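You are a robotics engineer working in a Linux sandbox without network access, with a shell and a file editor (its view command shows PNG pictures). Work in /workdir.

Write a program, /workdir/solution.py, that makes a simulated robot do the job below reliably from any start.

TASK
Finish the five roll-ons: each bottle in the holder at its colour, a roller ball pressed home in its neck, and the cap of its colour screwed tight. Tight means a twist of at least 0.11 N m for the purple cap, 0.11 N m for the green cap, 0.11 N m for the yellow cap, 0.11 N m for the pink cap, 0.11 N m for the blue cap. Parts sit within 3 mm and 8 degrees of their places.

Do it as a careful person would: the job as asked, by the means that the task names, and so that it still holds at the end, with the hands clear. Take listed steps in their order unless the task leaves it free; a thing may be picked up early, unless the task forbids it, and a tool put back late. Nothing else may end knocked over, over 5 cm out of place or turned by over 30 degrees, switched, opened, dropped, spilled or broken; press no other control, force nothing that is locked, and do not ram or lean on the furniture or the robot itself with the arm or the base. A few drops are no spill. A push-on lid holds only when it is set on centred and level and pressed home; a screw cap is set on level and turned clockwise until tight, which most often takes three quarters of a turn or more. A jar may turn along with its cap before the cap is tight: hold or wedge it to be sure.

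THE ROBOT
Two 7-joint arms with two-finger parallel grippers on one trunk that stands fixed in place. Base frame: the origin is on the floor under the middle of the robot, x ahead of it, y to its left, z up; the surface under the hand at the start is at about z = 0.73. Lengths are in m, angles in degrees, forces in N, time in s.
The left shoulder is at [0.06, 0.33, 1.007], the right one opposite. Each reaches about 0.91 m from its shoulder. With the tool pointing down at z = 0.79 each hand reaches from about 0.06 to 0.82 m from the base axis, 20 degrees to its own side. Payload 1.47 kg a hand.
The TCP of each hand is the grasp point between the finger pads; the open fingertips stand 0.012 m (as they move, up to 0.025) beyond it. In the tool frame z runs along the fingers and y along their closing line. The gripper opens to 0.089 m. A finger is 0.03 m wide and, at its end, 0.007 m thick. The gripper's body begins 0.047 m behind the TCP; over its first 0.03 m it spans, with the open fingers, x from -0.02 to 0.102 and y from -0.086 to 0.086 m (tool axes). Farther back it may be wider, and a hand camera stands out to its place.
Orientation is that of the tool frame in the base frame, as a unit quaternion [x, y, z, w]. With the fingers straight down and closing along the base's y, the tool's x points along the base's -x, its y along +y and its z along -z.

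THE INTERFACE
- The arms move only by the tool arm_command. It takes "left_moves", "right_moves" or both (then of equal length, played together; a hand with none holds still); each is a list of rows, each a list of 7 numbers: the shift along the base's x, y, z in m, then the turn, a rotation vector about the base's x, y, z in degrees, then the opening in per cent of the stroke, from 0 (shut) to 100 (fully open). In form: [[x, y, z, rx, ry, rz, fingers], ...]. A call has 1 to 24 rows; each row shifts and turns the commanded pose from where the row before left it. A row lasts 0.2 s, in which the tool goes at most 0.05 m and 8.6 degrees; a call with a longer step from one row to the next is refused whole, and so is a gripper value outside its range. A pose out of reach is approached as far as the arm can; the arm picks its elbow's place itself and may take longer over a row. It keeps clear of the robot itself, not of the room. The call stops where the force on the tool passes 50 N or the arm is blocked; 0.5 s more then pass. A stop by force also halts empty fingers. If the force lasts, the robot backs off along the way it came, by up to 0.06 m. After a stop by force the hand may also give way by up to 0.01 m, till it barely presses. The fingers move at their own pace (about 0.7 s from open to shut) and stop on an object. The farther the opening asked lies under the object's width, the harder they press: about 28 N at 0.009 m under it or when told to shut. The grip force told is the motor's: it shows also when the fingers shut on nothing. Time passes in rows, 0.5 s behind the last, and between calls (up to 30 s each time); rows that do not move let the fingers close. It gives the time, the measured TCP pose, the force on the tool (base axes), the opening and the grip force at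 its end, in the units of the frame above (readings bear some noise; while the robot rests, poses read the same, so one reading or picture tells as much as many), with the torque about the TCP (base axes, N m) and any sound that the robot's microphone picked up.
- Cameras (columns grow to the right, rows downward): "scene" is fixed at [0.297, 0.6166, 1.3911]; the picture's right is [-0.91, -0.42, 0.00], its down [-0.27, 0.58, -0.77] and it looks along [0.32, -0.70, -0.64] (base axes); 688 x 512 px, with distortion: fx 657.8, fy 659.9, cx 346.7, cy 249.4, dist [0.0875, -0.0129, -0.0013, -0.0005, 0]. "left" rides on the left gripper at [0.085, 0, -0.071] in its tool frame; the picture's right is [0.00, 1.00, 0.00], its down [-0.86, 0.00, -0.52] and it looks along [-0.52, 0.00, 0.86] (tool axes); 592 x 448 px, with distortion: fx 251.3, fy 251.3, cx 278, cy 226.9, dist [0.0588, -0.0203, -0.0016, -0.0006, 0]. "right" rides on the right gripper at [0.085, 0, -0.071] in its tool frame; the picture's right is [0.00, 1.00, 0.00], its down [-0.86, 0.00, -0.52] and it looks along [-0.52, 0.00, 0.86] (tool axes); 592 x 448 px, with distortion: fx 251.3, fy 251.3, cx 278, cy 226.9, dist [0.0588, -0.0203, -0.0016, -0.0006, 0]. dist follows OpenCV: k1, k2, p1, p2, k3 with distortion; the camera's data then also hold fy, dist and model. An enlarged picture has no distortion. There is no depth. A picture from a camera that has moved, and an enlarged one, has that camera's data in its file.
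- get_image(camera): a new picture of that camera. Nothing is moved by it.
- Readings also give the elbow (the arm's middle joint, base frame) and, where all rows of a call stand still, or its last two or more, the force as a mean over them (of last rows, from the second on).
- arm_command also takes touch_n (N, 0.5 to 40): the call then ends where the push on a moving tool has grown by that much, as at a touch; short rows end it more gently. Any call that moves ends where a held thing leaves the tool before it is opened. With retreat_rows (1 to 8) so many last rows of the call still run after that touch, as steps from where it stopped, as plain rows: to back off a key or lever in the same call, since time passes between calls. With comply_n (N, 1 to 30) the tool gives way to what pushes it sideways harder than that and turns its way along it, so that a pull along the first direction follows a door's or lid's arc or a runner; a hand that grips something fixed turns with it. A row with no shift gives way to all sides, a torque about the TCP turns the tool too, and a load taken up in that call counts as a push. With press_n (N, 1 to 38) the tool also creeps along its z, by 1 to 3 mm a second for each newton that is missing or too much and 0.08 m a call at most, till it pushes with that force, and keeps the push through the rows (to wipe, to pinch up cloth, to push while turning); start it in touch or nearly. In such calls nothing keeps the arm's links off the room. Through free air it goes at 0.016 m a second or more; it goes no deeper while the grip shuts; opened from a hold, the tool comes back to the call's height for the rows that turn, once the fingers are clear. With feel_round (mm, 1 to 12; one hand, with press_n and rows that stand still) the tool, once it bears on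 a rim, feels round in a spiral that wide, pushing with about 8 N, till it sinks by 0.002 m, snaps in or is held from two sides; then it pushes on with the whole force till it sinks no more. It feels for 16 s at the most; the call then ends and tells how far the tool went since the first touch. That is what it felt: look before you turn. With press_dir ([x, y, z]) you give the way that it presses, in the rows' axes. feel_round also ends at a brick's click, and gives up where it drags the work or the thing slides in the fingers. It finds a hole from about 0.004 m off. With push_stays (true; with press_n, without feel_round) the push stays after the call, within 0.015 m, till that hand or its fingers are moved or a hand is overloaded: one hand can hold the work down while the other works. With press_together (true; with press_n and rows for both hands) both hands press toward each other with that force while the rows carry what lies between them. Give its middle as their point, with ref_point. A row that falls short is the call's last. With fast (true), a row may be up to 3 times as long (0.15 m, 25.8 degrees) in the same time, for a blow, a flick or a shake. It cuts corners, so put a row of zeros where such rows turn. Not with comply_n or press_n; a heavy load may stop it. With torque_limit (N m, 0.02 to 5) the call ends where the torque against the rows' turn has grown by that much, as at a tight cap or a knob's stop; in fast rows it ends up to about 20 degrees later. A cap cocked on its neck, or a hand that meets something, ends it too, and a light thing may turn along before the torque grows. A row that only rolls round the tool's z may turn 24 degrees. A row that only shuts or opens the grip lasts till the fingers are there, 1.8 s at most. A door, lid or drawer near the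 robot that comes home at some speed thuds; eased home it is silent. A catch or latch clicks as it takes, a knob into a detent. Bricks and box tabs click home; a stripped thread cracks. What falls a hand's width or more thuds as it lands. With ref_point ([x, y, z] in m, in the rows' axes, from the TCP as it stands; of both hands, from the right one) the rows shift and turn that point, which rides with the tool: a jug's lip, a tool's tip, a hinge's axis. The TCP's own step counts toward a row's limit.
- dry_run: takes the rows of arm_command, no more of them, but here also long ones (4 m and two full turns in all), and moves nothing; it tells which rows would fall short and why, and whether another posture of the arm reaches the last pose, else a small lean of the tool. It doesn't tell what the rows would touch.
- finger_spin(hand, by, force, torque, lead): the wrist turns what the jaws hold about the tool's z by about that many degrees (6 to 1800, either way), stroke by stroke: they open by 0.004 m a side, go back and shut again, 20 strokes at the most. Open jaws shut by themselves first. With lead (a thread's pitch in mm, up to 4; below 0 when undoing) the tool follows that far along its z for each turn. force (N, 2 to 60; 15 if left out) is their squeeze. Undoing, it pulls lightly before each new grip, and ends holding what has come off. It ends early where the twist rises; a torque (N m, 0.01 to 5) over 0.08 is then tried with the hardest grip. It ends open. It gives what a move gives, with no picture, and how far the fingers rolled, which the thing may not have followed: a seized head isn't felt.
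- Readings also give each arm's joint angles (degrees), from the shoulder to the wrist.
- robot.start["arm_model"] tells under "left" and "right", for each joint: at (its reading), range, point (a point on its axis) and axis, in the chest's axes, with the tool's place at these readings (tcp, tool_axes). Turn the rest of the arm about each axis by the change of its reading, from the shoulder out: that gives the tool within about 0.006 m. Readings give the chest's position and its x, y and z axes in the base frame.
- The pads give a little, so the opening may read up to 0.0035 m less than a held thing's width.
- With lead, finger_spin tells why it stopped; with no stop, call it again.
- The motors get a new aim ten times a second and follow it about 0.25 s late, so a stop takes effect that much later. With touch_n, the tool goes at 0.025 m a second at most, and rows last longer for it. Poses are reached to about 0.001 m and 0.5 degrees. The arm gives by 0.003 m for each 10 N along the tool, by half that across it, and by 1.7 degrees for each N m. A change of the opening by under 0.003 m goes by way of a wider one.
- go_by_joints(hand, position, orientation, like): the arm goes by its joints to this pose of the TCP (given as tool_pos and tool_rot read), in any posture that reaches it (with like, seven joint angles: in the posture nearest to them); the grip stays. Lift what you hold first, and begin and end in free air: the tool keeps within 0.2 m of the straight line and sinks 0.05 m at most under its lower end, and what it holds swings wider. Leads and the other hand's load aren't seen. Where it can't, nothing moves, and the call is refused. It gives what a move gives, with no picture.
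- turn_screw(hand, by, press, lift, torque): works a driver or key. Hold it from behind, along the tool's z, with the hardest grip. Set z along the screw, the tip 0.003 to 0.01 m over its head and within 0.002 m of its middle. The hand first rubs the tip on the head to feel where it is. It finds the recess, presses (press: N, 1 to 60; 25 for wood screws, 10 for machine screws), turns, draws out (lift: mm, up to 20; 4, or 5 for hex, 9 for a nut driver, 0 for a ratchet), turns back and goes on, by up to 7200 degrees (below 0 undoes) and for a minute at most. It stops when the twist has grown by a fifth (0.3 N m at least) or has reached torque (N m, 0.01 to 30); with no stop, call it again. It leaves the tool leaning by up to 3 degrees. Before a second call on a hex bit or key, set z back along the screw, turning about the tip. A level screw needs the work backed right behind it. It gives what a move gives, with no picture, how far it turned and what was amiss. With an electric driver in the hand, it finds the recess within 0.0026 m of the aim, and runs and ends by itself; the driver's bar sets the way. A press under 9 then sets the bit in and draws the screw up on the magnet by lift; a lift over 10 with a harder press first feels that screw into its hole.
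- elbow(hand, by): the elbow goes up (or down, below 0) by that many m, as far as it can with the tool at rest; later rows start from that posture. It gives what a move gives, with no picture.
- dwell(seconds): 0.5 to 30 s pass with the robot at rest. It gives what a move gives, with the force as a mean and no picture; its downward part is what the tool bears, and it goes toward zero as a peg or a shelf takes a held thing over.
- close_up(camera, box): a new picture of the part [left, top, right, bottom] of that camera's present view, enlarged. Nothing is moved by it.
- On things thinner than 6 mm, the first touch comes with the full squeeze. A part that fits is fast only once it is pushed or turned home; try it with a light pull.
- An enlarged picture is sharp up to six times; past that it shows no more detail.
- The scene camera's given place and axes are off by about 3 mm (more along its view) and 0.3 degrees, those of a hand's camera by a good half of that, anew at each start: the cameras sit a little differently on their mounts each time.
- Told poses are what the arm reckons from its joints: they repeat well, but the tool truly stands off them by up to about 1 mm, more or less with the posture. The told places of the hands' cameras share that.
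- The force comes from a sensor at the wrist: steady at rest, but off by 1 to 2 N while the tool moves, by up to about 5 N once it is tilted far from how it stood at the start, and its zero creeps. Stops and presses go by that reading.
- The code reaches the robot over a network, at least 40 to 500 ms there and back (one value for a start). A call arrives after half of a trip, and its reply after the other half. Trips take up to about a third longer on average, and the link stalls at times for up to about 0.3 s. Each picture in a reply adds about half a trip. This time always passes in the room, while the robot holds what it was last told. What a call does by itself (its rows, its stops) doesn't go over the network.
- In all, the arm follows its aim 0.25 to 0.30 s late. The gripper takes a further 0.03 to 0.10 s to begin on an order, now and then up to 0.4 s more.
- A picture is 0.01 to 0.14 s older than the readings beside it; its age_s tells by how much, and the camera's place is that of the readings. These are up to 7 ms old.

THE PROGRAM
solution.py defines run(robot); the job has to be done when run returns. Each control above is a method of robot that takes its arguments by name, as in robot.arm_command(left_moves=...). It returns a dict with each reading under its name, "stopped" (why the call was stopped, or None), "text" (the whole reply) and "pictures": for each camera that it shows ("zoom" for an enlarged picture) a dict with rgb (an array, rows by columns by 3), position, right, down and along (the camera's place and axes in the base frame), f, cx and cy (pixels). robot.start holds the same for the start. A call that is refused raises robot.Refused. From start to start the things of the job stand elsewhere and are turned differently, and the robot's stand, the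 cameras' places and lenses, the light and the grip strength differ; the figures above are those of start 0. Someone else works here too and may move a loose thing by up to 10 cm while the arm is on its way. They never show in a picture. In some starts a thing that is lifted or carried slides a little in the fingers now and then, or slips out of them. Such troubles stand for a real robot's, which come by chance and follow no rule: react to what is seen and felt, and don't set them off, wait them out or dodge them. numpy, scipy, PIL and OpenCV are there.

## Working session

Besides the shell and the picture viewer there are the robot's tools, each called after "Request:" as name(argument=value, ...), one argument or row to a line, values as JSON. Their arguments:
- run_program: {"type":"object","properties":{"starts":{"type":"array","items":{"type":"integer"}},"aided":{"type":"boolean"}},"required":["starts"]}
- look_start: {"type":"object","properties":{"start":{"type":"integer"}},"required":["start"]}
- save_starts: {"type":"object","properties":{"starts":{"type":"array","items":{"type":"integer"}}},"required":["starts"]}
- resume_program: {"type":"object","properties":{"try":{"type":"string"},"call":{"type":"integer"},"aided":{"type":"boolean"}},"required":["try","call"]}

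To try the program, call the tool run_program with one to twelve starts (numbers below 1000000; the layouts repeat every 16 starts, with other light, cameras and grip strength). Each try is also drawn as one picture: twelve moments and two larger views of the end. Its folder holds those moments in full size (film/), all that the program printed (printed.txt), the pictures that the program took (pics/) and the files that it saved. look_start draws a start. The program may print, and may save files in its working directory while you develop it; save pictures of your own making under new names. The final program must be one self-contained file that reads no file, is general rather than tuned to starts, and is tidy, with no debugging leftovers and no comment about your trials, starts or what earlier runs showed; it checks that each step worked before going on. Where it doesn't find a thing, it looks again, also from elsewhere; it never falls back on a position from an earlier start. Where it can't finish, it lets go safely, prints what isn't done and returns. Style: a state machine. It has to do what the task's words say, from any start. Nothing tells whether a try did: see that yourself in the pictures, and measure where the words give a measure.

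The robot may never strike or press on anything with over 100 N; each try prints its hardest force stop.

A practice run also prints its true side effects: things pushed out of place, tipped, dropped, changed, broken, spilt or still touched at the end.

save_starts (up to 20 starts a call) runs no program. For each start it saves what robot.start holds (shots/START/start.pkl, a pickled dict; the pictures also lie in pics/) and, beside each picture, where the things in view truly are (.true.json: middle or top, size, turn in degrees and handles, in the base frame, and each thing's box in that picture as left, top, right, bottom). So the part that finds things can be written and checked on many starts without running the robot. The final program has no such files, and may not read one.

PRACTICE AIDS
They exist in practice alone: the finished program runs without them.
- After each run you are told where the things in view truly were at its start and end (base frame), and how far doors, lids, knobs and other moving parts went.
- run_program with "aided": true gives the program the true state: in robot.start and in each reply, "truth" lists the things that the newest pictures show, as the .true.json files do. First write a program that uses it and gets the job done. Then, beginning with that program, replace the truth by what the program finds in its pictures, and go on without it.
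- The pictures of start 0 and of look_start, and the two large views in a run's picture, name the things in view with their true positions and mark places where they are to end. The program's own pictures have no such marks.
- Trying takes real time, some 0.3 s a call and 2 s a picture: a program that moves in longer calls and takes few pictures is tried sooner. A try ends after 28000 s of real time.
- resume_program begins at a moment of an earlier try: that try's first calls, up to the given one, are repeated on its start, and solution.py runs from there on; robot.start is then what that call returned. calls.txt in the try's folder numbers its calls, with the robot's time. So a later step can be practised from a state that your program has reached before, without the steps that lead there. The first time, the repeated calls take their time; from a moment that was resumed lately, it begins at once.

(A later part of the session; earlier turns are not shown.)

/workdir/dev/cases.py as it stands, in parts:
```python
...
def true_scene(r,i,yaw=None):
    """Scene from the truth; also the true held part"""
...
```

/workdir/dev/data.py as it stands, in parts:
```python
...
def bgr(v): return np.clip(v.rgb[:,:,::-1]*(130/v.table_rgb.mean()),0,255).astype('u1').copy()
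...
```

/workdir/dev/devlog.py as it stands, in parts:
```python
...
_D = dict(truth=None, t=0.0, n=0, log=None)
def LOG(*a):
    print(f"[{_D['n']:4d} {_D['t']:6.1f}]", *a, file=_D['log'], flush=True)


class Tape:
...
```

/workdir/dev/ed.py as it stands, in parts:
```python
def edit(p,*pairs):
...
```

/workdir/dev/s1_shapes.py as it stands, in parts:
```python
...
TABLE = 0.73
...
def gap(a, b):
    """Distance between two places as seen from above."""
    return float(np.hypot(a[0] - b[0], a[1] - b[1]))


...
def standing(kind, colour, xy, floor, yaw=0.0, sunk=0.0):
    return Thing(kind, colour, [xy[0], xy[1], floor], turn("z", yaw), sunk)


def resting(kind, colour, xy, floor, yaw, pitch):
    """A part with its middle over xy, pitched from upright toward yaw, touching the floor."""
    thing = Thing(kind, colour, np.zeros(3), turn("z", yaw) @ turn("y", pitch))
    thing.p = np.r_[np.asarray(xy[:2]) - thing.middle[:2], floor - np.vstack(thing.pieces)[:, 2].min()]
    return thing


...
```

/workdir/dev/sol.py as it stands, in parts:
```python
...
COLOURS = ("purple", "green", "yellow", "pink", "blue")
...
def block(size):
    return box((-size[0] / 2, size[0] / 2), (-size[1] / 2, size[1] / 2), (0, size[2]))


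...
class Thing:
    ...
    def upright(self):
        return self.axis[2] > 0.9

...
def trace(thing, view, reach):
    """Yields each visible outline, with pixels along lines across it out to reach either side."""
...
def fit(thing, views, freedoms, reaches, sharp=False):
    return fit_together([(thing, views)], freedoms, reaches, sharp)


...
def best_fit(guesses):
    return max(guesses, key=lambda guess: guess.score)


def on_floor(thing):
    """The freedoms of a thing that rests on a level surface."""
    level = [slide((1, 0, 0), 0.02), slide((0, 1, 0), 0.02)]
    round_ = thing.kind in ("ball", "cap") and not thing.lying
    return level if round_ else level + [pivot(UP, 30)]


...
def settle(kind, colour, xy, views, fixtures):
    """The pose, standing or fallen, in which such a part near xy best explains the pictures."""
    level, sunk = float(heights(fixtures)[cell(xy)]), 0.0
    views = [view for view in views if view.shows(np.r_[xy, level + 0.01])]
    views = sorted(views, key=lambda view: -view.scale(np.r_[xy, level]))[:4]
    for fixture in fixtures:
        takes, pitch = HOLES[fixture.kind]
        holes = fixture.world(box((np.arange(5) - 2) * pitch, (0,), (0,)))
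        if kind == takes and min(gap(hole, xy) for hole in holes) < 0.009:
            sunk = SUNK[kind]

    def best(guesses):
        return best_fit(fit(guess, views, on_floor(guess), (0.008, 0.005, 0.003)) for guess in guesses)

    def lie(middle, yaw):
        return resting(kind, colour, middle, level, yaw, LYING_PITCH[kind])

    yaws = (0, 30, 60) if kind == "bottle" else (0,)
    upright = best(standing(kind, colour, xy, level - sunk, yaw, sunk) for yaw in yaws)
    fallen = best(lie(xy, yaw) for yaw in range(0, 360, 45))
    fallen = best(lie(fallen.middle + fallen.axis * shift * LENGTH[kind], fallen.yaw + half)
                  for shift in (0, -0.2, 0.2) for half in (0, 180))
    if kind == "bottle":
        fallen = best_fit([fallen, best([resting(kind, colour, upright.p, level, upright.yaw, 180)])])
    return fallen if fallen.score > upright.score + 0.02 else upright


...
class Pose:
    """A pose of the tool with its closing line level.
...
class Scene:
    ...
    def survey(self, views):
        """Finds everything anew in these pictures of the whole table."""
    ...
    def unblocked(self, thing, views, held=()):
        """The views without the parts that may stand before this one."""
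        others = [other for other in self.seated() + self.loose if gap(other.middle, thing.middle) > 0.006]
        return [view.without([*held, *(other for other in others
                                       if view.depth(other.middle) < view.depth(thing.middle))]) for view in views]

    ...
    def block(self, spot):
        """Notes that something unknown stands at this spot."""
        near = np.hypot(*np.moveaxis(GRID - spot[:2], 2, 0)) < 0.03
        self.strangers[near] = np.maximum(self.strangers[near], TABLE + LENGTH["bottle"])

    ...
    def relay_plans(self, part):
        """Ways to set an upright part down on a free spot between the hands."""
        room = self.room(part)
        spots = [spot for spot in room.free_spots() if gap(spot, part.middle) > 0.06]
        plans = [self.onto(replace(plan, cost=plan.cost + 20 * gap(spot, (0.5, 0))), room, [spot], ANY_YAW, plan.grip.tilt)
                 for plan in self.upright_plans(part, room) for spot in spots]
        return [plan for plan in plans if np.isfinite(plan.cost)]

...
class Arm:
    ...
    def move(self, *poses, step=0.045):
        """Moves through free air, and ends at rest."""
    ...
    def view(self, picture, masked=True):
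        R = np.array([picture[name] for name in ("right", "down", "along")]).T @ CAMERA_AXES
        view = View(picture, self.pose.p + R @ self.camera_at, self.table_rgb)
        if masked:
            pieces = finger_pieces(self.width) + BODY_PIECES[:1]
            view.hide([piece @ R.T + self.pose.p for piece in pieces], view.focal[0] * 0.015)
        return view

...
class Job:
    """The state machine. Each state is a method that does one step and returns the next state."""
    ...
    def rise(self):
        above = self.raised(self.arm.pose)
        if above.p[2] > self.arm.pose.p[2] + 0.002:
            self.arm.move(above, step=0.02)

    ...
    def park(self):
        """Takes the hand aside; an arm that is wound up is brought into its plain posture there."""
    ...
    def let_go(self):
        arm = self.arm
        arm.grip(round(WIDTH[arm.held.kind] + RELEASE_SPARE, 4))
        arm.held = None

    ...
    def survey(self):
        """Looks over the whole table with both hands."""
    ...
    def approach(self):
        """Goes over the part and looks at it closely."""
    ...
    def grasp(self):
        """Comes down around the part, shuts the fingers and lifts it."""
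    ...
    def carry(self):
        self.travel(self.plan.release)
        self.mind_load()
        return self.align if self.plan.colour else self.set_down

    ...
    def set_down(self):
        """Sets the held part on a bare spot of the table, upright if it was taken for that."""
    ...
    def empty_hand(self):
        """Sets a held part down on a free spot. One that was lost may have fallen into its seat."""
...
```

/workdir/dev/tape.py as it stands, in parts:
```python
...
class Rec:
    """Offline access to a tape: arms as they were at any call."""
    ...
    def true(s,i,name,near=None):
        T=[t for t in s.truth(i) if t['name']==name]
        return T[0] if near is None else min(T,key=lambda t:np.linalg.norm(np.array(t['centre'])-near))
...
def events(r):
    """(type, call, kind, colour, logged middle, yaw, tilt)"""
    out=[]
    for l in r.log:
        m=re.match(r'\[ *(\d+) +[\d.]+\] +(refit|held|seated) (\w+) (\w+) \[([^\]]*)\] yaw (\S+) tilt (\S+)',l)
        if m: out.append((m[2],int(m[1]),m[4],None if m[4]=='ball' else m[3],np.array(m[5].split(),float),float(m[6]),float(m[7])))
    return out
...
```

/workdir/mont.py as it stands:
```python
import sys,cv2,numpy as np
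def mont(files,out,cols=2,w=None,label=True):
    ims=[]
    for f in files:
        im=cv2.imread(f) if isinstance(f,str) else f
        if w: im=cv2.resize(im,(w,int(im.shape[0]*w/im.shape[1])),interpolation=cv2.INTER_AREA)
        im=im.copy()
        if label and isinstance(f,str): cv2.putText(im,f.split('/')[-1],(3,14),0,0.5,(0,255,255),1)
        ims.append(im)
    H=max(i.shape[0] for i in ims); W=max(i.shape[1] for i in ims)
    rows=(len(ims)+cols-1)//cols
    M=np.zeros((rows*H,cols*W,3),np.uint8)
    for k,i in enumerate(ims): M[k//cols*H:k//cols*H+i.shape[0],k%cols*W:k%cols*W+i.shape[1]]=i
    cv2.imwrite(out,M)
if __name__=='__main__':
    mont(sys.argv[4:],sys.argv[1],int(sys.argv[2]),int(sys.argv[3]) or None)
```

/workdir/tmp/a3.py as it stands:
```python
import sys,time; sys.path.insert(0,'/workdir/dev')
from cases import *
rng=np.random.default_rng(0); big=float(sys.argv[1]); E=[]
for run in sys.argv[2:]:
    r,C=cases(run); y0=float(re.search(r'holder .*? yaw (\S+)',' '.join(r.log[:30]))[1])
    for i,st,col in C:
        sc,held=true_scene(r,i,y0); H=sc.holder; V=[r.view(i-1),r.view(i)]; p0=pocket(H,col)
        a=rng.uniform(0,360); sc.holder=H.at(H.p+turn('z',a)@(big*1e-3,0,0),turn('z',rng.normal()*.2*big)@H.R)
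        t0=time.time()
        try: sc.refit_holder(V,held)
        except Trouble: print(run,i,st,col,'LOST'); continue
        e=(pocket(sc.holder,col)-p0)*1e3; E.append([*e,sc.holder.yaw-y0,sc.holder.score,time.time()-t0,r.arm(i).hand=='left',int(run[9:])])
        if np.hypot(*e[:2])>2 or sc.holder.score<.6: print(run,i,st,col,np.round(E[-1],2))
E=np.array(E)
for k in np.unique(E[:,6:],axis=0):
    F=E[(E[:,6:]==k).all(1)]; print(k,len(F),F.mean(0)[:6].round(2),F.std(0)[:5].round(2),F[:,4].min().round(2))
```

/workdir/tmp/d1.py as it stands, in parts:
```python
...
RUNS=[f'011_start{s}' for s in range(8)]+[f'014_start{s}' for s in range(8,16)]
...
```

```bash
cd /workdir && cat dev/tape.py dev/cases.py && cat tmp/p3.py tmp/p4.py tmp/a4.py tmp/a9.py tmp/d4.py; ls runs
```

```text
import pickle,sys,numpy as np,cv2,glob,re
sys.path.insert(0,'/workdir'); sys.path.insert(0,'/workdir/dev')
from sol import *
from data import bgr,classes,draw,showmap,mont
np.set_printoptions(precision=4,suppress=True,linewidth=200)
def tape(run):
    L=[]
    with open(f'/workdir/runs/{run}/tape.pkl','rb') as f:
        while True:
            try: L.append(pickle.load(f))
            except (EOFError,pickle.UnpicklingError): break
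    return L
def dec(o):
    o=dict(o)
    if o.get('pictures'): o['pictures']={k:{**v,'rgb':cv2.imdecode(v['rgb'],1)} for k,v in o['pictures'].items()}
    return o
class Rec:
    """Offline access to a tape: arms as they were at any call."""
    Refused=ValueError
    def __init__(s,run):
        s.L=tape(run); s.start=dec(s.L[0][2]); s.arms={h:Arm(s,h) for h in HANDS}; s.run=run
        s.log=open(f'/workdir/runs/{run}/dev.txt').read().split('\n')
        for h in HANDS:
            pics=[i for i,(n,k,o) in enumerate(s.L) if n=='get_image' and k['camera']==h][:5]
            zoom=[i for i,(n,k,o) in enumerate(s.L) if n=='close_up' and k['camera']==h][0]
            a=s.arms[h]; a.table_rgb=table_colour([s.view(i) for i in pics[1:]])
            v=s.view(zoom,False); e,sc=camera_error(v,a.pose.p,v.axes.T@CAMERA_AXES); a.camera_at=CAMERA_AT+e
    def arm(s,i,h=None):
        h=h or s.L[i][1]['camera']; a=s.arms[h]
        while h+'_tool_pos' not in s.L[i][2]: i-=1
        a.read(s.L[i][2]); return a
    def view(s,i,masked=True):
        n,k,o=s.L[i]; a=s.arm(i); return a.view(dec(o)['pictures']['zoom' if n=='close_up' else a.hand],masked)
    def truth(s,i):
        while not s.L[i][2].get('truth'): i-=1
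        return s.L[i][2]['truth']
    def true(s,i,name,near=None):
        T=[t for t in s.truth(i) if t['name']==name]
        return T[0] if near is None else min(T,key=lambda t:np.linalg.norm(np.array(t['centre'])-near))
    def calls(s,a,b):
        for i in range(a,b+1):
            n,k,o=s.L[i]; h=k.get('hand') or k.get('camera') or ('left' if 'left_moves' in k else 'right')
            rows=np.array(k.get(h+'_moves',[[0]*7]))
            print(i,n,h[0],len(rows),rows.sum(0)[:6].round(3),round(rows[-1][6]),{a:b for a,b in k.items() if 'moves' not in a and a not in('hand','camera')},o.get(h+'_tool_pos',''),o.get(h+'_joint angles',''),o.get(h+'_grip_width',''),(o.get('stopped') or '')[:70],[l[:260] for l in o['text'].split('\n') if not l.startswith(('t:','left_','right_','chest','stopped')) and l] if n in('arm_command','dry_run','finger_spin') else '')
def events(r):
    """(type, call, kind, colour, logged middle, yaw, tilt)"""
    out=[]
    for l in r.log:
        m=re.match(r'\[ *(\d+) +[\d.]+\] +(refit|held|seated) (\w+) (\w+) \[([^\]]*)\] yaw (\S+) tilt (\S+)',l)
        if m: out.append((m[2],int(m[1]),m[4],None if m[4]=='ball' else m[3],np.array(m[5].split(),float),float(m[6]),float(m[7])))
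    return out
def grasps(r):
    """for each pick: approach call, grip call, held calls"""
    E=events(r); out=[]
    for k,e in enumerate(E):
        if e[0]=='refit':
            H=[]
            for f in E[k+1:]:
                if f[0]=='refit': break
                if f[0]=='held': H.append(f[1])
            if H:
                h=r.L[e[1]][1]['camera']
                g=[i for i in range(e[1],H[0]) if r.L[i][0]=='arm_command' and h+'_moves' in r.L[i][1] and r.L[i][1][h+'_moves'][0][6]==0][0]
                out.append((e,h,g,H))
    return out
if __name__=='__main__':
    Rec(sys.argv[1]).calls(int(sys.argv[2]),int(sys.argv[3]))
"""Close looks from tapes, with the true state."""
from tape import *
def cases(run):
    r=Rec(run); state=None; out=[]
    for l in r.log:
        m=re.match(r'\[ *(\d+) +[\d.]+\] ([A-Z_]+) (\w+) (\w+)$',l)
        if m: state=(m[2],m[3])
        m=re.match(r'\[ *(\d+) +[\d.]+\] +holder \[([^\]]*)\] yaw (\S+)',l)
        if m and state[0] in('ALIGN','CHECK'): out.append((int(m[1]),*state))
    return r,out
def true_scene(r,i,yaw=None):
    """Scene from the truth; also the true held part"""
    T=r.truth(i); sc=Scene(); h=[t for t in r.L[0][2]['truth'] if t['name']=='bottle holder'][0]
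    h=([t for t in T if t['name']=='bottle holder'] or [h])[0]
    sc.holder=standing('holder',list(COLOURS),h['centre'],TABLE,h['yaw'] if yaw is None else yaw)
    a=r.arm(i); held=[]; seen={}
    for j in range(i+1):
        for t in r.L[j][2].get('truth') or []:
            if t['name'].split()[-1] in('bottle','cap'): seen[t['name']]=t
    balls=[t for t in T if t['name']=='roller ball']
    for t in list(seen.values())+balls:
        c,k=t['name'].split(); c=None if k=='ball' else c; p=np.array(t['centre'])
        th=standing(k,c,p,p[2]-LENGTH[k]/2,t['yaw'])
        if np.linalg.norm(p-a.pose.p)<0.04 and a.holds(k): held.append(th); continue
        for col in COLOURS:
            if gap(p,pocket(sc.holder,col))<0.004 and abs(p[2]-sc.seat(k,col).middle[2])<0.008:
                sc.filled[col]=max(sc.filled[col],KINDS.index(k)+1); break
        else: sc.loose.append(th)
    return sc,held
# first surveys of the 16 layouts -> scenes; also checks close refits of bottles
import sys,time; sys.path.insert(0,'/workdir/dev'); sys.path.insert(0,'/workdir/tmp')
from d1 import *
for run in RUNS[int(sys.argv[1])::2]:
    r=Rec(run); I=surveys(r)[0]; V=[r.view(i) for i in I]; sc=Scene(); t0=time.time(); sc.survey(V); dt=time.time()-t0
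    bad=[]
    for p in sc.loose:
        T=[t for i in I+[0] for t in r.truth(i) if t['name']==str(p)]; t=min(T,key=lambda t:gap(t['centre'],p.middle))
        if gap(t['centre'],p.middle)>.004 or abs(np.degrees(np.arccos(p.axis[2].clip(-1,1)))-t['tilt'])>10: bad.append((str(p),p.middle.round(3),p.axis[2].round(1),round(float(p.score),2)))
    for e in events(r):
        if e[0]=='refit' and e[2]=='bottle':
            i=e[1]; t=r.true(i,e[3]+' bottle')
            if gap(t['centre'],e[4])>.02: continue
            p=settle('bottle',e[3],e[4][:2],[r.view(i-1),r.view(i)],sc.fixtures)
            if abs(np.degrees(np.arccos(p.axis[2].clip(-1,1)))-t['tilt'])>10: bad.append(('close',i))
    print(run,len(sc.loose),round(dt),bad,flush=True)
    pickle.dump((sc.holder,sc.rack,sc.loose,sc.strangers),open(f'tmp/scene_{run[9:]}.pkl','wb'))
import sys,time,pickle; sys.path.insert(0,'/workdir/dev')
from data import *
def scene(s):
    sc=Scene(); sc.holder,sc.rack,sc.loose,sc.strangers=pickle.load(open(f'/workdir/tmp/scene_{s}.pkl','rb')); sc.overhead=Room(sc.strangers); return sc
def step(sc,hand):
    level=min(sc.filled.values()); colours=[c for c in COLOURS if sc.filled[c]==level]
    parts=[p for p in sc.loose if p.kind==KINDS[level]]
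    plans=sc.plans(parts,colours)
    if not plans:
        nb=[o for o in sc.loose if any(gap(o.middle,p.middle)<0.07 for p in parts)]
        plans=[pl for p in nb if p.upright for pl in sc.relay_plans(p)]
    if not plans: return None,'STUCK '+str([(str(p),p.middle.round(3),round(p.yaw),p.axis[2].round()) for p in parts])
    pl=min(plans,key=lambda p:p.cost+0.5*(p.hand!=hand))
    h=pl.grip.take(pl.part); h.sunk=0
    s=f"{pl.part.kind[:3]}{pl.hand[0].upper()}{pl.cost:.0f}/t{pl.grip.tilt:.0f}"+('' if pl.opening>WIDTH[pl.part.kind]+.01 else 'n')+('a' if pl.part.upright and abs(gap(pinching(pl.grip.p,0,0,0).p,pl.grip.p)+h.world((0,0,GRIP_AT[h.kind]))[0])>.003 else '')+('' if pl.colour else f'>{pl.release.p[:2].round(2)}y{pl.release.yaw:.0f}t{pl.release.tilt:.0f}')
    sc.loose.remove(pl.part)
    if pl.colour: sc.filled[pl.colour]+=1
    else:
        p=pl.release.hold(h); sc.loose.append(resting(p.kind,p.colour,p.middle,TABLE,p.yaw,LYING_PITCH[p.kind] if p.lying else 0 if p.upright else 180))
    return pl,s
if __name__=='__main__':
  for s in map(int,sys.argv[1:]):
    sc=scene(s); out=[]; t0=time.time(); hand='left'
    for k in range(24):
        if min(sc.filled.values())==3: break
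        pl,txt=step(sc,hand); out.append(txt)
        if not pl: break
        hand=pl.hand
    print(s,f'{time.time()-t0:.0f}s',' '.join(out),flush=True)
import sys,time; sys.path.insert(0,'/workdir/dev')
from cases import *
E=[]
for run in sys.argv[1:]:
    r,C=cases(run); y0=float(re.search(r'holder .*? yaw (\S+)',' '.join(r.log[:6]))[1])
    for i,st,col in C:
        sc,held=true_scene(r,i,y0); V=[r.view(i-1),r.view(i)]
        if not sc.filled[col]: continue
        kind=KINDS[sc.filled[col]-1]
        sc.refit_holder(V,held); seat=sc.seat(kind,col)
        t=r.true(i,str(seat),seat.middle); th=sc.refit_seated(kind,col,V,held,rise=0.0002 if st=='ALIGN' else 0.005)
        e0=(seat.middle-t['centre'])*1e3; e1=(th.middle-t['centre'])*1e3
        E.append([*e0,*e1,th.score,KINDS.index(kind),r.arm(i).hand=='left',int(run[9:])])
        if run!='009_start6' or i<330: print(run[4:],i,st,col,kind,r.arm(i).hand[0],e0.round(1),e1.round(1),round(th.score,2),t['tilt'])
import sys,time; sys.path.insert(0,'/workdir/dev')
from cases import *
out={}
for run in sys.argv[1:]:
    r,C=cases(run); y0=float(re.search(r'holder .*? yaw (\S+)',' '.join(r.log[:6]))[1])
    for i,st,col in C:
        if st!='CHECK' and i%3: continue
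        sc,held=true_scene(r,i,y0); V=[r.view(i-1),r.view(i)]
        sc.refit_holder(V,held)
        out.setdefault((st,sc.filled[col]),[]).append([round(float(likeness(sc.seat(k,col),sc.unblocked(sc.seat(k,col),V,held))),2) for k in KINDS])
for k in sorted(out): print(k,len(out[k]),'min',np.min(out[k],0),'max',np.max(out[k],0))
# lying / inverted bottle fits
import sys,time; sys.path.insert(0,'/workdir/dev'); sys.path.insert(0,'/workdir/tmp')
from b1 import *
r=Rec('014_start8')
for I in surveys(r)[1:4]:
    V=[r.view(i) for i in I]; t=r.true(I[-1],'green bottle') if any(t['name']=='green bottle' for t in r.truth(I[-1])) else [r.true(i,'green bottle') for i in I if any(t['name']=='green bottle' for t in r.truth(i))][-1]
    t0=time.time(); P=find_parts(V,[('bottle','green')],[],[],[])
    print('survey',I[0],t['centre'],t['yaw'],t['tilt'],[(p.middle.round(4),round(p.yaw),p.axis[2].round(),round(p.score,2)) for p in P],round(time.time()-t0,1))
for e in events(r):
    if e[0]=='refit' and e[3]=='green':
        i=e[1]; V=[r.view(i-1),r.view(i)]; t=r.true(i,'green bottle')
        p=settle('bottle','green',e[4][:2],V,[]); p=fit(p,V,on_floor(p),(.0015,.001),True)
        print(i,((p.middle-t['centre'])*1e3).round(1),round(p.yaw),p.axis[2].round(),round(p.score,2),t['yaw'],t['tilt'])
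002_start10
003_start0
004_start0
005_start0
006_start0
007_start0
008_start0
008_start1
008_start10
008_start11
008_start4
008_start6
009_start0
009_start2
009_start6
010_start2
011_start0
011_start1
011_start2
011_start3
011_start4
011_start5
011_start6
011_start7
012_start0
013_start0
014_start10
014_start11
014_start12
014_start13
014_start14
014_start15
014_start8
014_start9
```

```bash
cd /workdir && cat tmp/d1.py | head -30; cat tmp/b1.py | head -20; cat > tmp/e1.py <<'E'
# upright vs inverted vs lying scores on close looks of bottles
import sys,time; sys.path.insert(0,'/workdir/dev'); sys.path.insert(0,'/workdir/tmp')
from d1 import *
from cases import true_scene
for run in RUNS[int(sys.argv[1])::2]:
    r=Rec(run); out=[]
    for e in events(r):
        if e[0]=='refit' and e[2]=='bottle':
            i=e[1]; t=r.true(i,e[3]+' bottle')
            if gap(t['centre'],e[4])>.02: continue
            sc,_=true_scene(r,i); V=[r.view(i-1),r.view(i)]
            p=standing('bottle',e[3],e[4],TABLE,e[5]); V=sc.unblocked(p,V)
            def best(G): return best_fit(fit(g,V,on_floor(g),(0.008,0.005,0.003)) for g in G)
            u=best(standing('bottle',e[3],e[4],TABLE,y) for y in (0,30,60)); inv=best([resting('bottle',e[3],u.p,TABLE,u.yaw,180)])
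            out.append(f"{i}:{u.score:.2f}/{inv.score:.2f}"+('L' if t['tilt']>10 else ''))
    print(run,' '.join(out),flush=True)
E
(python3 tmp/e1.py 0 > tmp/o1.txt 2>&1 &) ; python3 tmp/e1.py 1 > tmp/o2.txt 2>&1; sleep 5; cat tmp/o1.txt tmp/o2.txt
```

```text
# colour statistics of balls, rack and table in close looks and surveys
import sys; sys.path.insert(0,'/workdir/dev'); sys.path.insert(0,'/workdir/tmp')
from b1 import *
RUNS=[f'011_start{s}' for s in range(8)]+[f'014_start{s}' for s in range(8,16)]
if __name__=='__main__':
  out={}
  for run in RUNS[int(sys.argv[1])::2]:
    r=Rec(run); I=surveys(r)[0]; V=[r.view(i) for i in I]
    T=[]
    for i in I+[0]:
        for t in r.truth(i):
            if t['name']=='roller ball' and not any(gap(t['centre'],u['centre'])<.005 for u in T): T.append(t)
    C=[(e[1],e[4],r.view(e[1]-1),r.view(e[1]),r.true(e[1],'roller ball',e[4])) for e in events(r) if e[0]=='refit' and e[2]=='ball']
    for v in V+[c[k] for c in C for k in (2,3)]: v.rgb=v.rgb.astype(np.float16); v.clear=v.clear.astype(np.float16)
    pickle.dump((V,T,C),open(f'tmp/balls_{run}.pkl','wb'))
import sys,time; sys.path.insert(0,'/workdir/dev')
from cases import *
def surveys(r):
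    S=[int(l[1:5]) for l in r.log if ' SURVEY ' in l]; out=[]
    for s in S:
        I=[]
        for i in range(s+1,len(r.L)):
            n,k,o=r.L[i]
            if n=='get_image' and r.arm(i).width<0.01: I.append(i)
            if len(I)==8: out.append(I); break
    return out
if __name__=='__main__':
  for run in sys.argv[1:]:
    r=Rec(run); y0=float(re.search(r'holder .*? yaw (\S+)',' '.join(r.log[:6]))[1])
    for n,I in enumerate(surveys(r)[::2]):
        sc,_=true_scene(r,I[-1],y0); H=sc.holder; T=list(sc.loose); V=[r.view(i) for i in I]
        sc.holder=H.at(H.p+(0.05,0.06,0)) if n else None; t0=time.time()
        sc.survey(V)
        print(run,I[0],list(sc.filled.values()),((sc.holder.p-H.p)*1e3).round(1),round(sc.holder.yaw-y0,1),round(sc.holder.score,2),len(sc.loose),15-sum(sc.filled.values()),'minscore',round(min(p.score for p in sc.loose),2),round(time.time()-t0,1))
011_start0 32:0.81/0.64 59:0.63/0.51 84:0.68/0.54 110:0.74/0.42 189:0.74/0.57 216:0.64/0.44
011_start2 32:0.86/0.61 57:0.73/0.51 84:0.71/0.55 109:0.74/0.62 134:0.75/0.57
011_start4 37:0.81/0.67 64:0.76/0.59 89:0.68/0.53 114:0.71/0.55 142:0.74/0.56
011_start6 38:0.76/0.62 63:0.78/0.58 91:0.79/0.63 116:0.77/0.62 144:0.71/0.43
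014_start8 36:0.75/0.58 61:0.77/0.57 86:0.67/0.71 111:0.75/0.46 144:0.70/0.56 194:0.35/0.36L 219:0.30/0.27L 225:0.40/0.48L 244:0.65/0.80L 284:0.33/0.28L 302:0.32/0.40L 319:0.69/0.56
014_start10 32:0.83/0.63 57:0.76/0.59 84:0.78/0.53 109:0.70/0.50 134:0.77/0.52
014_start12 36:0.73/0.60 61:0.69/0.54 86:0.77/0.60 111:0.73/0.52 136:0.79/0.53
014_start14 32:0.68/0.53 58:0.78/0.56 83:0.69/0.54 108:0.76/0.58 133:0.78/0.62
011_start1 42:0.66/0.50 67:0.75/0.58 92:0.67/0.54 117:0.74/0.56 142:0.68/0.49
011_start3 32:0.85/0.67 59:0.80/0.54 84:0.75/0.57 109:0.78/0.57 134:0.70/0.44
011_start5 32:0.78/0.60 58:0.64/0.46 83:0.73/0.57 108:0.65/0.53 133:0.78/0.58
011_start7 43:0.75/0.58 75:0.53/0.56 100:0.76/0.60 125:0.78/0.62 150:0.63/0.49
014_start9 32:0.87/0.61 58:0.87/0.55 86:0.84/0.54 111:0.78/0.62 136:0.68/0.56
014_start11 33:0.80/0.60 58:0.77/0.51 83:0.81/0.52 108:0.74/0.61 133:0.78/0.63
014_start13 32:0.76/0.50 57:0.72/0.51 82:0.81/0.56 107:0.76/0.61 133:0.76/0.57
014_start15 32:0.81/0.62 58:0.73/0.59 83:0.68/0.53 108:0.55/0.43 133:0.64/0.40
```

```bash
cd /workdir && sed -n 1,60p dev/data.py; cat > tmp/e2.py <<'E'
import sys,time; sys.path.insert(0,'/workdir/dev'); sys.path.insert(0,'/workdir/tmp')
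from d1 import *
from cases import true_scene
ims=[]
for run,i in (('014_start8',86),('011_start7',75),('014_start8',61)):
    r=Rec(run); e=[e for e in events(r) if e[1]==i][0]
    sc,_=true_scene(r,i); V=[r.view(i-1),r.view(i)]
    p=standing('bottle',e[3],e[4],TABLE,e[5]); V=sc.unblocked(p,V)
    def best(G): return best_fit(fit(g,V,on_floor(g),(0.008,0.005,0.003)) for g in G)
    u=best(standing('bottle',e[3],e[4],TABLE,y) for y in (0,30,60)); inv=best([resting('bottle',e[3],u.p,TABLE,u.yaw,180)])
    for th in (u,inv):
        im=bgr(V[1]).copy()
        for name,points,normals,step,lines in trace(th,V[1],.002):
            for q in lines[:,10]: cv2.circle(im,tuple(int(x) for x in q),2,(0,0,255),-1)
        ims.append(im)
cv2.imwrite('tmp/a.png',np.vstack([np.hstack([cv2.resize(x,(500,378)) for x in ims[k::2]]) for k in (0,1)]))
E
python3 tmp/e2.py
```

```text
import pickle,sys,numpy as np,cv2
sys.path.insert(0,'/workdir'); sys.path.insert(0,'/workdir/dev')
from sol import *
from mont import mont
def mkview(e,ref=None,shift=0):
    p,R=e['pose']; v=View(e['pic'],p+R@CAMERA_AT,ref)
    v.hide([q@R.T+p for q in finger_pieces(e['w'])+BODY_PIECES[:1]],0.002*v.focal[0]/0.1)
    v.tag=e['tag']; v.hand=e['hand']; v.e=e
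    return v
def load(run):
    L=pickle.load(open(f'/workdir/runs/{run}/log.pkl','rb')); V=[mkview(e) for e in L]
    for h in HANDS:
        ref=table_colour([v for v in V if v.hand==h and v.tag=='survey'])
        for v in V:
            if v.hand==h: v.table_rgb=ref
        f=[v for v in V if v.hand==h and v.tag=='fingers'][0]; f.clear[:]=1; p=f.e['pose'][0]; R=f.axes.T@CAMERA_AXES; f.origin=p+R@CAMERA_AT
        c,_=camera_error(f,p,R)
        for v in V:
            if v.hand==h: v.origin=v.e['pose'][0]+v.axes.T@CAMERA_AXES@(CAMERA_AT+c)
    return V
def bgr(v): return np.clip(v.rgb[:,:,::-1]*(130/v.table_rgb.mean()),0,255).astype('u1').copy()
BG={'purple':(200,0,130),'green':(0,170,0),'yellow':(0,220,230),'pink':(200,150,255),'blue':(255,80,0),'glass':(0,0,255),'white':(255,255,255),'table':(70,70,70),'brown':(0,80,130)}
def classes(v):
    im=np.zeros(v.rgb.shape,'f4')
    for k in ('table','brown','white','glass')+COLOURS:
        m=v.map(k)[...,None]; im=im*(1-m)+m*np.array(BG[k])
    im[v.clear<.5]=im[v.clear<.5]*0.4+(60,40,0)
    return im.astype('u1')
def draw(v,things,im=None,reach=0.002,sharp=True):
    im=bgr(v) if im is None else im
    for th in things:
        for name,pts,nor,step,lines in trace(th,v,reach):
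            off,sure=find_edges(v,name,lines,sharp)
            for l,n,s,o,u in zip(lines,nor,step,off,sure):
                cv2.circle(im,tuple((l[10]*8).round().astype(int)),5,(0,255,0),-1,cv2.LINE_AA,3)
                if u>.3: cv2.circle(im,tuple(((l[10]+n*s*o)*8).round().astype(int)),5,(0,0,255),-1,cv2.LINE_AA,3)
    return im
def showmap(Hh):
    im=cv2.applyColorMap((np.sqrt(np.clip((Hh-TABLE)/0.28,0,1))*255).astype('u1'),cv2.COLORMAP_TURBO)[::-1,::-1]
    return np.ascontiguousarray(im)
```

View /workdir/tmp/a.png

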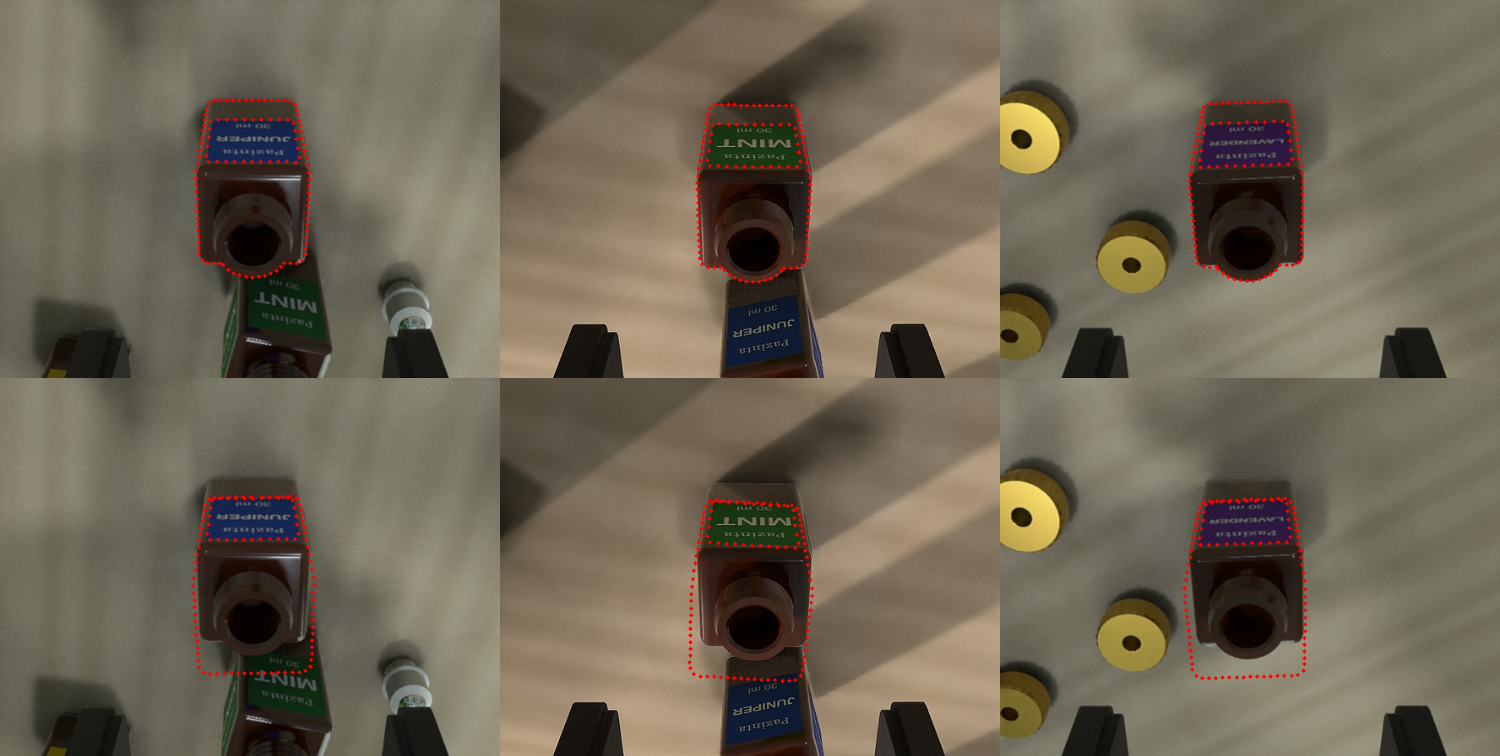

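```bash
cd /workdir/dev && cat ed.py && python3 - <<'E'
from ed import edit
edit('s4_find.py',('''        fallen = best_fit([fallen, best([resting(kind, colour, upright.p, level, upright.yaw, 180)])])
''','''        on_its_neck = best([resting(kind, colour, upright.p, level, upright.yaw, 180)])
        if on_its_neck.score > max(upright.score, fallen.score) + 0.12:
            return on_its_neck
'''))
E
cat > t_caps.py <<'E'


def run(robot):
    _D['log'] = open('dev.txt', 'w')
    job = Job(Tape(robot)); sc = job.scene
    def do(plan, drop=None):
        job.plan = plan; job.colour = plan.part.colour
        try:
            if job.approach() != job.grasp: return
            job.grasp(); job.carry()
            if drop is None: job.set_down()
            else:
                p = job.arm.pose
                job.arm.move(Pose(p.p, p.yaw, drop)); job.let_go(); job.rise()
        except Trouble as e:
            LOG('trouble', e); job.empty_hand(); job.rise()
    try:
        job.survey()
        for k, c in enumerate(COLOURS):
            part = [p for p in sc.loose if p.kind == 'cap' and p.colour == c][0]
            plans = sc.relay_plans(part)
            if plans:
                pl = min(plans, key=lambda p: p.cost); do(pl, (0, 15, 25, 35, 10)[k])
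                sc.block(pl.release.p)
        job.survey()
        for c in COLOURS:
            P = [p for p in sc.loose if p.kind == 'cap' and p.colour == c and p.lying]
            if P:
                plans = sc.plans(P, [])
                if plans: do(min(plans, key=lambda p: p.cost))
        job.survey()
        for part in [p for p in sc.loose if p.kind == 'cap' and not p.lying]:
            plans = sc.relay_plans(part)
            if plans:
                job.plan = min(plans, key=lambda p: p.cost)
                with suppress(Trouble): job.approach()
        job.park()
    except Exception:
        traceback.print_exc(); LOG(traceback.format_exc())
E
./build.sh && cat sol.py devlog.py t_caps.py > ../solution.py; cd .. ; sed -i 's/r.log\[:6\]/r.log[:30]/' tmp/a3.py tmp/a4.py tmp/a9.py tmp/b1.py; (python3 tmp/a9.py 011_start0 011_start3 011_start5 014_start9 014_start12 014_start15 > tmp/o1.txt 2>&1 &)
```

```text
def edit(p,*pairs):
    p='/workdir/dev/'+p; s=open(p).read()
    for a,b in pairs:
        if isinstance(a,tuple):
            i=s.index(a[0]); j=s.index(a[1],i) if a[1] else len(s); s=s[:i]+b+s[j:]
        else:
            assert s.count(a)==1,(p,a,s.count(a)); s=s.replace(a,b)
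    open(p,'w').write(s)
```

Request:
run_program(
  starts=[3,7,12,13],
  aided=true,
)

```text
start 3: the program ran to its end; ended at 336 s after 176 calls; force stops 0; side effects: none; picture: runs/015_start3/film.png
truly, at the start (base frame, m): bottle holder middle [0.504, -0.046, 0.746], turned -86.0 degrees; purple bottle middle [0.502, 0.307, 0.766], turned 55.0 degrees; green bottle middle [0.665, 0.154, 0.766], turned -128.0 degrees; yellow bottle middle [0.626, 0.289, 0.766], turned 171.0 degrees; pink bottle middle [0.34, 0.081, 0.766], turned -132.0 degrees; blue bottle middle [0.566, 0.175, 0.766], turned 162.0 degrees; roller ball middle [0.583, 0.046, 0.743], turned 143.0 degrees; purple cap middle [0.603, -0.277, 0.747], turned 83.0 degrees; roller ball middle [0.614, 0.128, 0.743], turned 116.0 degrees; green cap middle [0.676, -0.206, 0.747], turned -2.0 degrees; roller ball middle [0.665, -0.056, 0.75], turned 93.0 degrees; yellow cap middle [0.527, -0.271, 0.747], turned -171.0 degrees; roller ball middle [0.725, -0.055, 0.743], turned 32.0 degrees; pink cap middle [0.732, -0.188, 0.747], turned -144.0 degrees; roller ball middle [0.745, -0.122, 0.743], turned 148.0 degrees; blue cap middle [0.587, -0.331, 0.747], turned -137.0 degrees
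truly, at the end (base frame, m): bottle holder middle [0.504, -0.046, 0.746], turned -86.0 degrees; purple bottle middle [0.502, 0.307, 0.766], turned 55.0 degrees; pink bottle middle [0.34, 0.081, 0.766], turned -132.0 degrees; purple cap middle [0.361, 0.317, 0.747], turned 16.0 degrees; green cap middle [0.404, 0.17, 0.747], turned -116.0 degrees; roller ball middle [0.665, -0.056, 0.75], turned 93.0 degrees; yellow cap middle [0.405, -0.151, 0.743], turned -57.0 degrees; roller ball middle [0.725, -0.055, 0.743], turned 32.0 degrees; pink cap middle [0.622, -0.251, 0.743], turned -165.0 degrees; roller ball middle [0.745, -0.122, 0.743], turned 148.0 degrees; blue peg middle [0.34, -0.728, 0.754], turned 90.0 degrees; peg strip middle [0.43, -0.728, 0.74], turned -90.0 degrees; sound box middle [0.545, 0.662, 0.758], turned -90.0 degrees

start 7: the program ran to its end; ended at 341 s after 175 calls; force stops 0; side effects: none; picture: runs/015_start7/film.png
truly, at the start (base frame, m): bottle holder middle [0.528, 0.018, 0.746], turned -85.0 degrees; purple bottle middle [0.646, 0.356, 0.766], turned -117.0 degrees; green bottle middle [0.658, 0.253, 0.766], turned -81.0 degrees; yellow bottle middle [0.783, 0.27, 0.766], turned -56.0 degrees; pink bottle middle [0.502, 0.225, 0.766], turned -151.0 degrees; blue bottle middle [0.595, 0.236, 0.766], turned 23.0 degrees; roller ball middle [0.722, 0.118, 0.743], turned -151.0 degrees; purple cap middle [0.579, -0.205, 0.747], turned 10.0 degrees; roller ball middle [0.657, 0.004, 0.75], turned 88.0 degrees; green cap middle [0.636, -0.216, 0.747], turned 57.0 degrees; roller ball middle [0.736, 0.036, 0.743], turned -15.0 degrees; yellow cap middle [0.526, -0.234, 0.747], turned -5.0 degrees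; roller ball middle [0.735, -0.059, 0.743], turned -13.0 degrees; pink cap middle [0.65, -0.285, 0.747], turned -90.0 degrees; roller ball middle [0.728, -0.171, 0.743], turned 138.0 degrees; blue cap middle [0.452, -0.226, 0.747], turned -161.0 degrees
truly, at the end (base frame, m): bottle holder middle [0.528, 0.018, 0.746], turned -85.0 degrees; purple bottle middle [0.646, 0.356, 0.766], turned -117.0 degrees; green bottle middle [0.658, 0.253, 0.766], turned -81.0 degrees; yellow bottle middle [0.783, 0.27, 0.766], turned -56.0 degrees; pink bottle middle [0.502, 0.225, 0.766], turned -151.0 degrees; blue bottle middle [0.595, 0.236, 0.766], turned 23.0 degrees; purple cap middle [0.544, -0.32, 0.743], turned -180.0 degrees; green cap middle [0.31, 0.034, 0.747], turned 116.0 degrees; roller ball middle [0.736, 0.036, 0.743], turned -15.0 degrees; yellow cap middle [0.374, -0.156, 0.747], turned -145.0 degrees; blue cap middle [0.364, 0.217, 0.743], turned -150.0 degrees; thumb nut middle [0.5, 0.475, 0.737], turned 90.0 degrees; thumb nut middle [0.5, 0.417, 0.737], turned 90.0 degrees; blue peg middle [0.34, -0.678, 0.754], turned 90.0 degrees; thumb nut middle [0.556, 0.475, 0.737], turned 90.0 degrees; thumb nut middle [0.556, 0.417, 0.737], turned 90.0 degrees

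start 12: the program ran to its end; ended at 370 s after 192 calls; force stops 0; side effects: none; picture: runs/015_start12/film.png
truly, at the start (base frame, m): bottle holder middle [0.568, -0.007, 0.746], turned -90.0 degrees; purple bottle middle [0.489, 0.356, 0.766], turned -11.0 degrees; green bottle middle [0.62, 0.262, 0.766], turned -37.0 degrees; yellow bottle middle [0.641, 0.328, 0.766], turned 15.0 degrees; pink bottle middle [0.472, 0.295, 0.766], turned -18.0 degrees; blue bottle middle [0.54, 0.262, 0.766], turned 39.0 degrees; roller ball middle [0.715, 0.177, 0.743], turned -2.0 degrees; purple cap middle [0.543, -0.369, 0.747], turned -47.0 degrees; roller ball middle [0.67, 0.032, 0.75], turned 90.0 degrees; green cap middle [0.605, -0.199, 0.747], turned -107.0 degrees; roller ball middle [0.726, 0.054, 0.743], turned 21.0 degrees; yellow cap middle [0.415, -0.206, 0.747], turned 7.0 degrees; roller ball middle [0.728, -0.123, 0.743], turned 0.0 degrees; pink cap middle [0.702, -0.252, 0.747], turned 112.0 degrees; roller ball middle [0.744, -0.074, 0.743], turned -115.0 degrees; blue cap middle [0.609, -0.254, 0.747], turned 53.0 degrees
truly, at the end (base frame, m): bottle holder middle [0.568, -0.007, 0.746], turned -90.0 degrees; purple bottle middle [0.489, 0.356, 0.766], turned -11.0 degrees; green bottle middle [0.62, 0.262, 0.766], turned -37.0 degrees; yellow bottle middle [0.641, 0.328, 0.766], turned 15.0 degrees; pink bottle middle [0.472, 0.295, 0.766], turned -18.0 degrees; blue bottle middle [0.54, 0.262, 0.766], turned 39.0 degrees; roller ball middle [0.715, 0.177, 0.743], turned -2.0 degrees; purple cap middle [0.392, 0.037, 0.747], turned -110.0 degrees; roller ball middle [0.67, 0.032, 0.75], turned 90.0 degrees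; green cap middle [0.624, -0.321, 0.743], turned -15.0 degrees; roller ball middle [0.726, 0.054, 0.743], turned 21.0 degrees; yellow cap middle [0.355, 0.174, 0.747], turned 65.0 degrees; roller ball middle [0.728, -0.123, 0.743], turned 0.0 degrees; pink cap middle [0.419, -0.215, 0.743], turned 150.0 degrees; roller ball middle [0.744, -0.074, 0.743], turned -115.0 degrees; blue cap middle [0.427, -0.073, 0.743], turned 150.0 degrees

start 13: the program ran to its end; ended at 316 s after 159 calls; force stops 0; side effects: none; picture: runs/015_start13/film.png
truly, at the start (base frame, m): bottle holder middle [0.534, 0.083, 0.746], turned -99.0 degrees; purple bottle middle [0.466, 0.393, 0.766], turned 145.0 degrees; green bottle middle [0.693, 0.289, 0.766], turned -91.0 degrees; yellow bottle middle [0.555, 0.405, 0.766], turned 32.0 degrees; pink bottle middle [0.417, 0.239, 0.766], turned -8.0 degrees; blue bottle middle [0.527, 0.299, 0.766], turned -93.0 degrees; roller ball middle [0.751, 0.171, 0.743], turned -78.0 degrees; purple cap middle [0.635, -0.24, 0.747], turned -129.0 degrees; roller ball middle [0.736, 0.136, 0.743], turned 0.0 degrees; green cap middle [0.589, -0.12, 0.747], turned 74.0 degrees; roller ball middle [0.724, 0.09, 0.743], turned 48.0 degrees; yellow cap middle [0.484, -0.117, 0.747], turned 102.0 degrees; roller ball middle [0.688, -0.048, 0.743], turned -82.0 degrees; pink cap middle [0.732, -0.136, 0.747], turned -154.0 degrees; roller ball middle [0.629, -0.075, 0.743], turned 166.0 degrees; blue cap middle [0.678, -0.114, 0.747], turned -149.0 degrees
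truly, at the end (base frame, m): bottle holder middle [0.534, 0.083, 0.746], turned -99.0 degrees; purple bottle middle [0.466, 0.393, 0.766], turned 145.0 degrees; green bottle middle [0.693, 0.289, 0.766], turned -91.0 degrees; yellow bottle middle [0.555, 0.405, 0.766], turned 32.0 degrees; pink bottle middle [0.417, 0.239, 0.766], turned -8.0 degrees; blue bottle middle [0.527, 0.299, 0.766], turned -93.0 degrees; roller ball middle [0.751, 0.171, 0.743], turned -78.0 degrees; purple cap middle [0.36, 0.094, 0.747], turned -76.0 degrees; roller ball middle [0.736, 0.136, 0.743], turned 0.0 degrees; green cap middle [0.546, -0.261, 0.747], turned 141.0 degrees; roller ball middle [0.724, 0.09, 0.743], turned 48.0 degrees; yellow cap middle [0.268, -0.131, 0.747], turned 132.0 degrees; roller ball middle [0.688, -0.048, 0.743], turned -82.0 degrees; pink cap middle [0.638, -0.321, 0.743], turned -180.0 degrees; roller ball middle [0.629, -0.075, 0.743], turned 166.0 degrees; blue cap middle [0.651, -0.117, 0.747], turned 14.0 degrees
```

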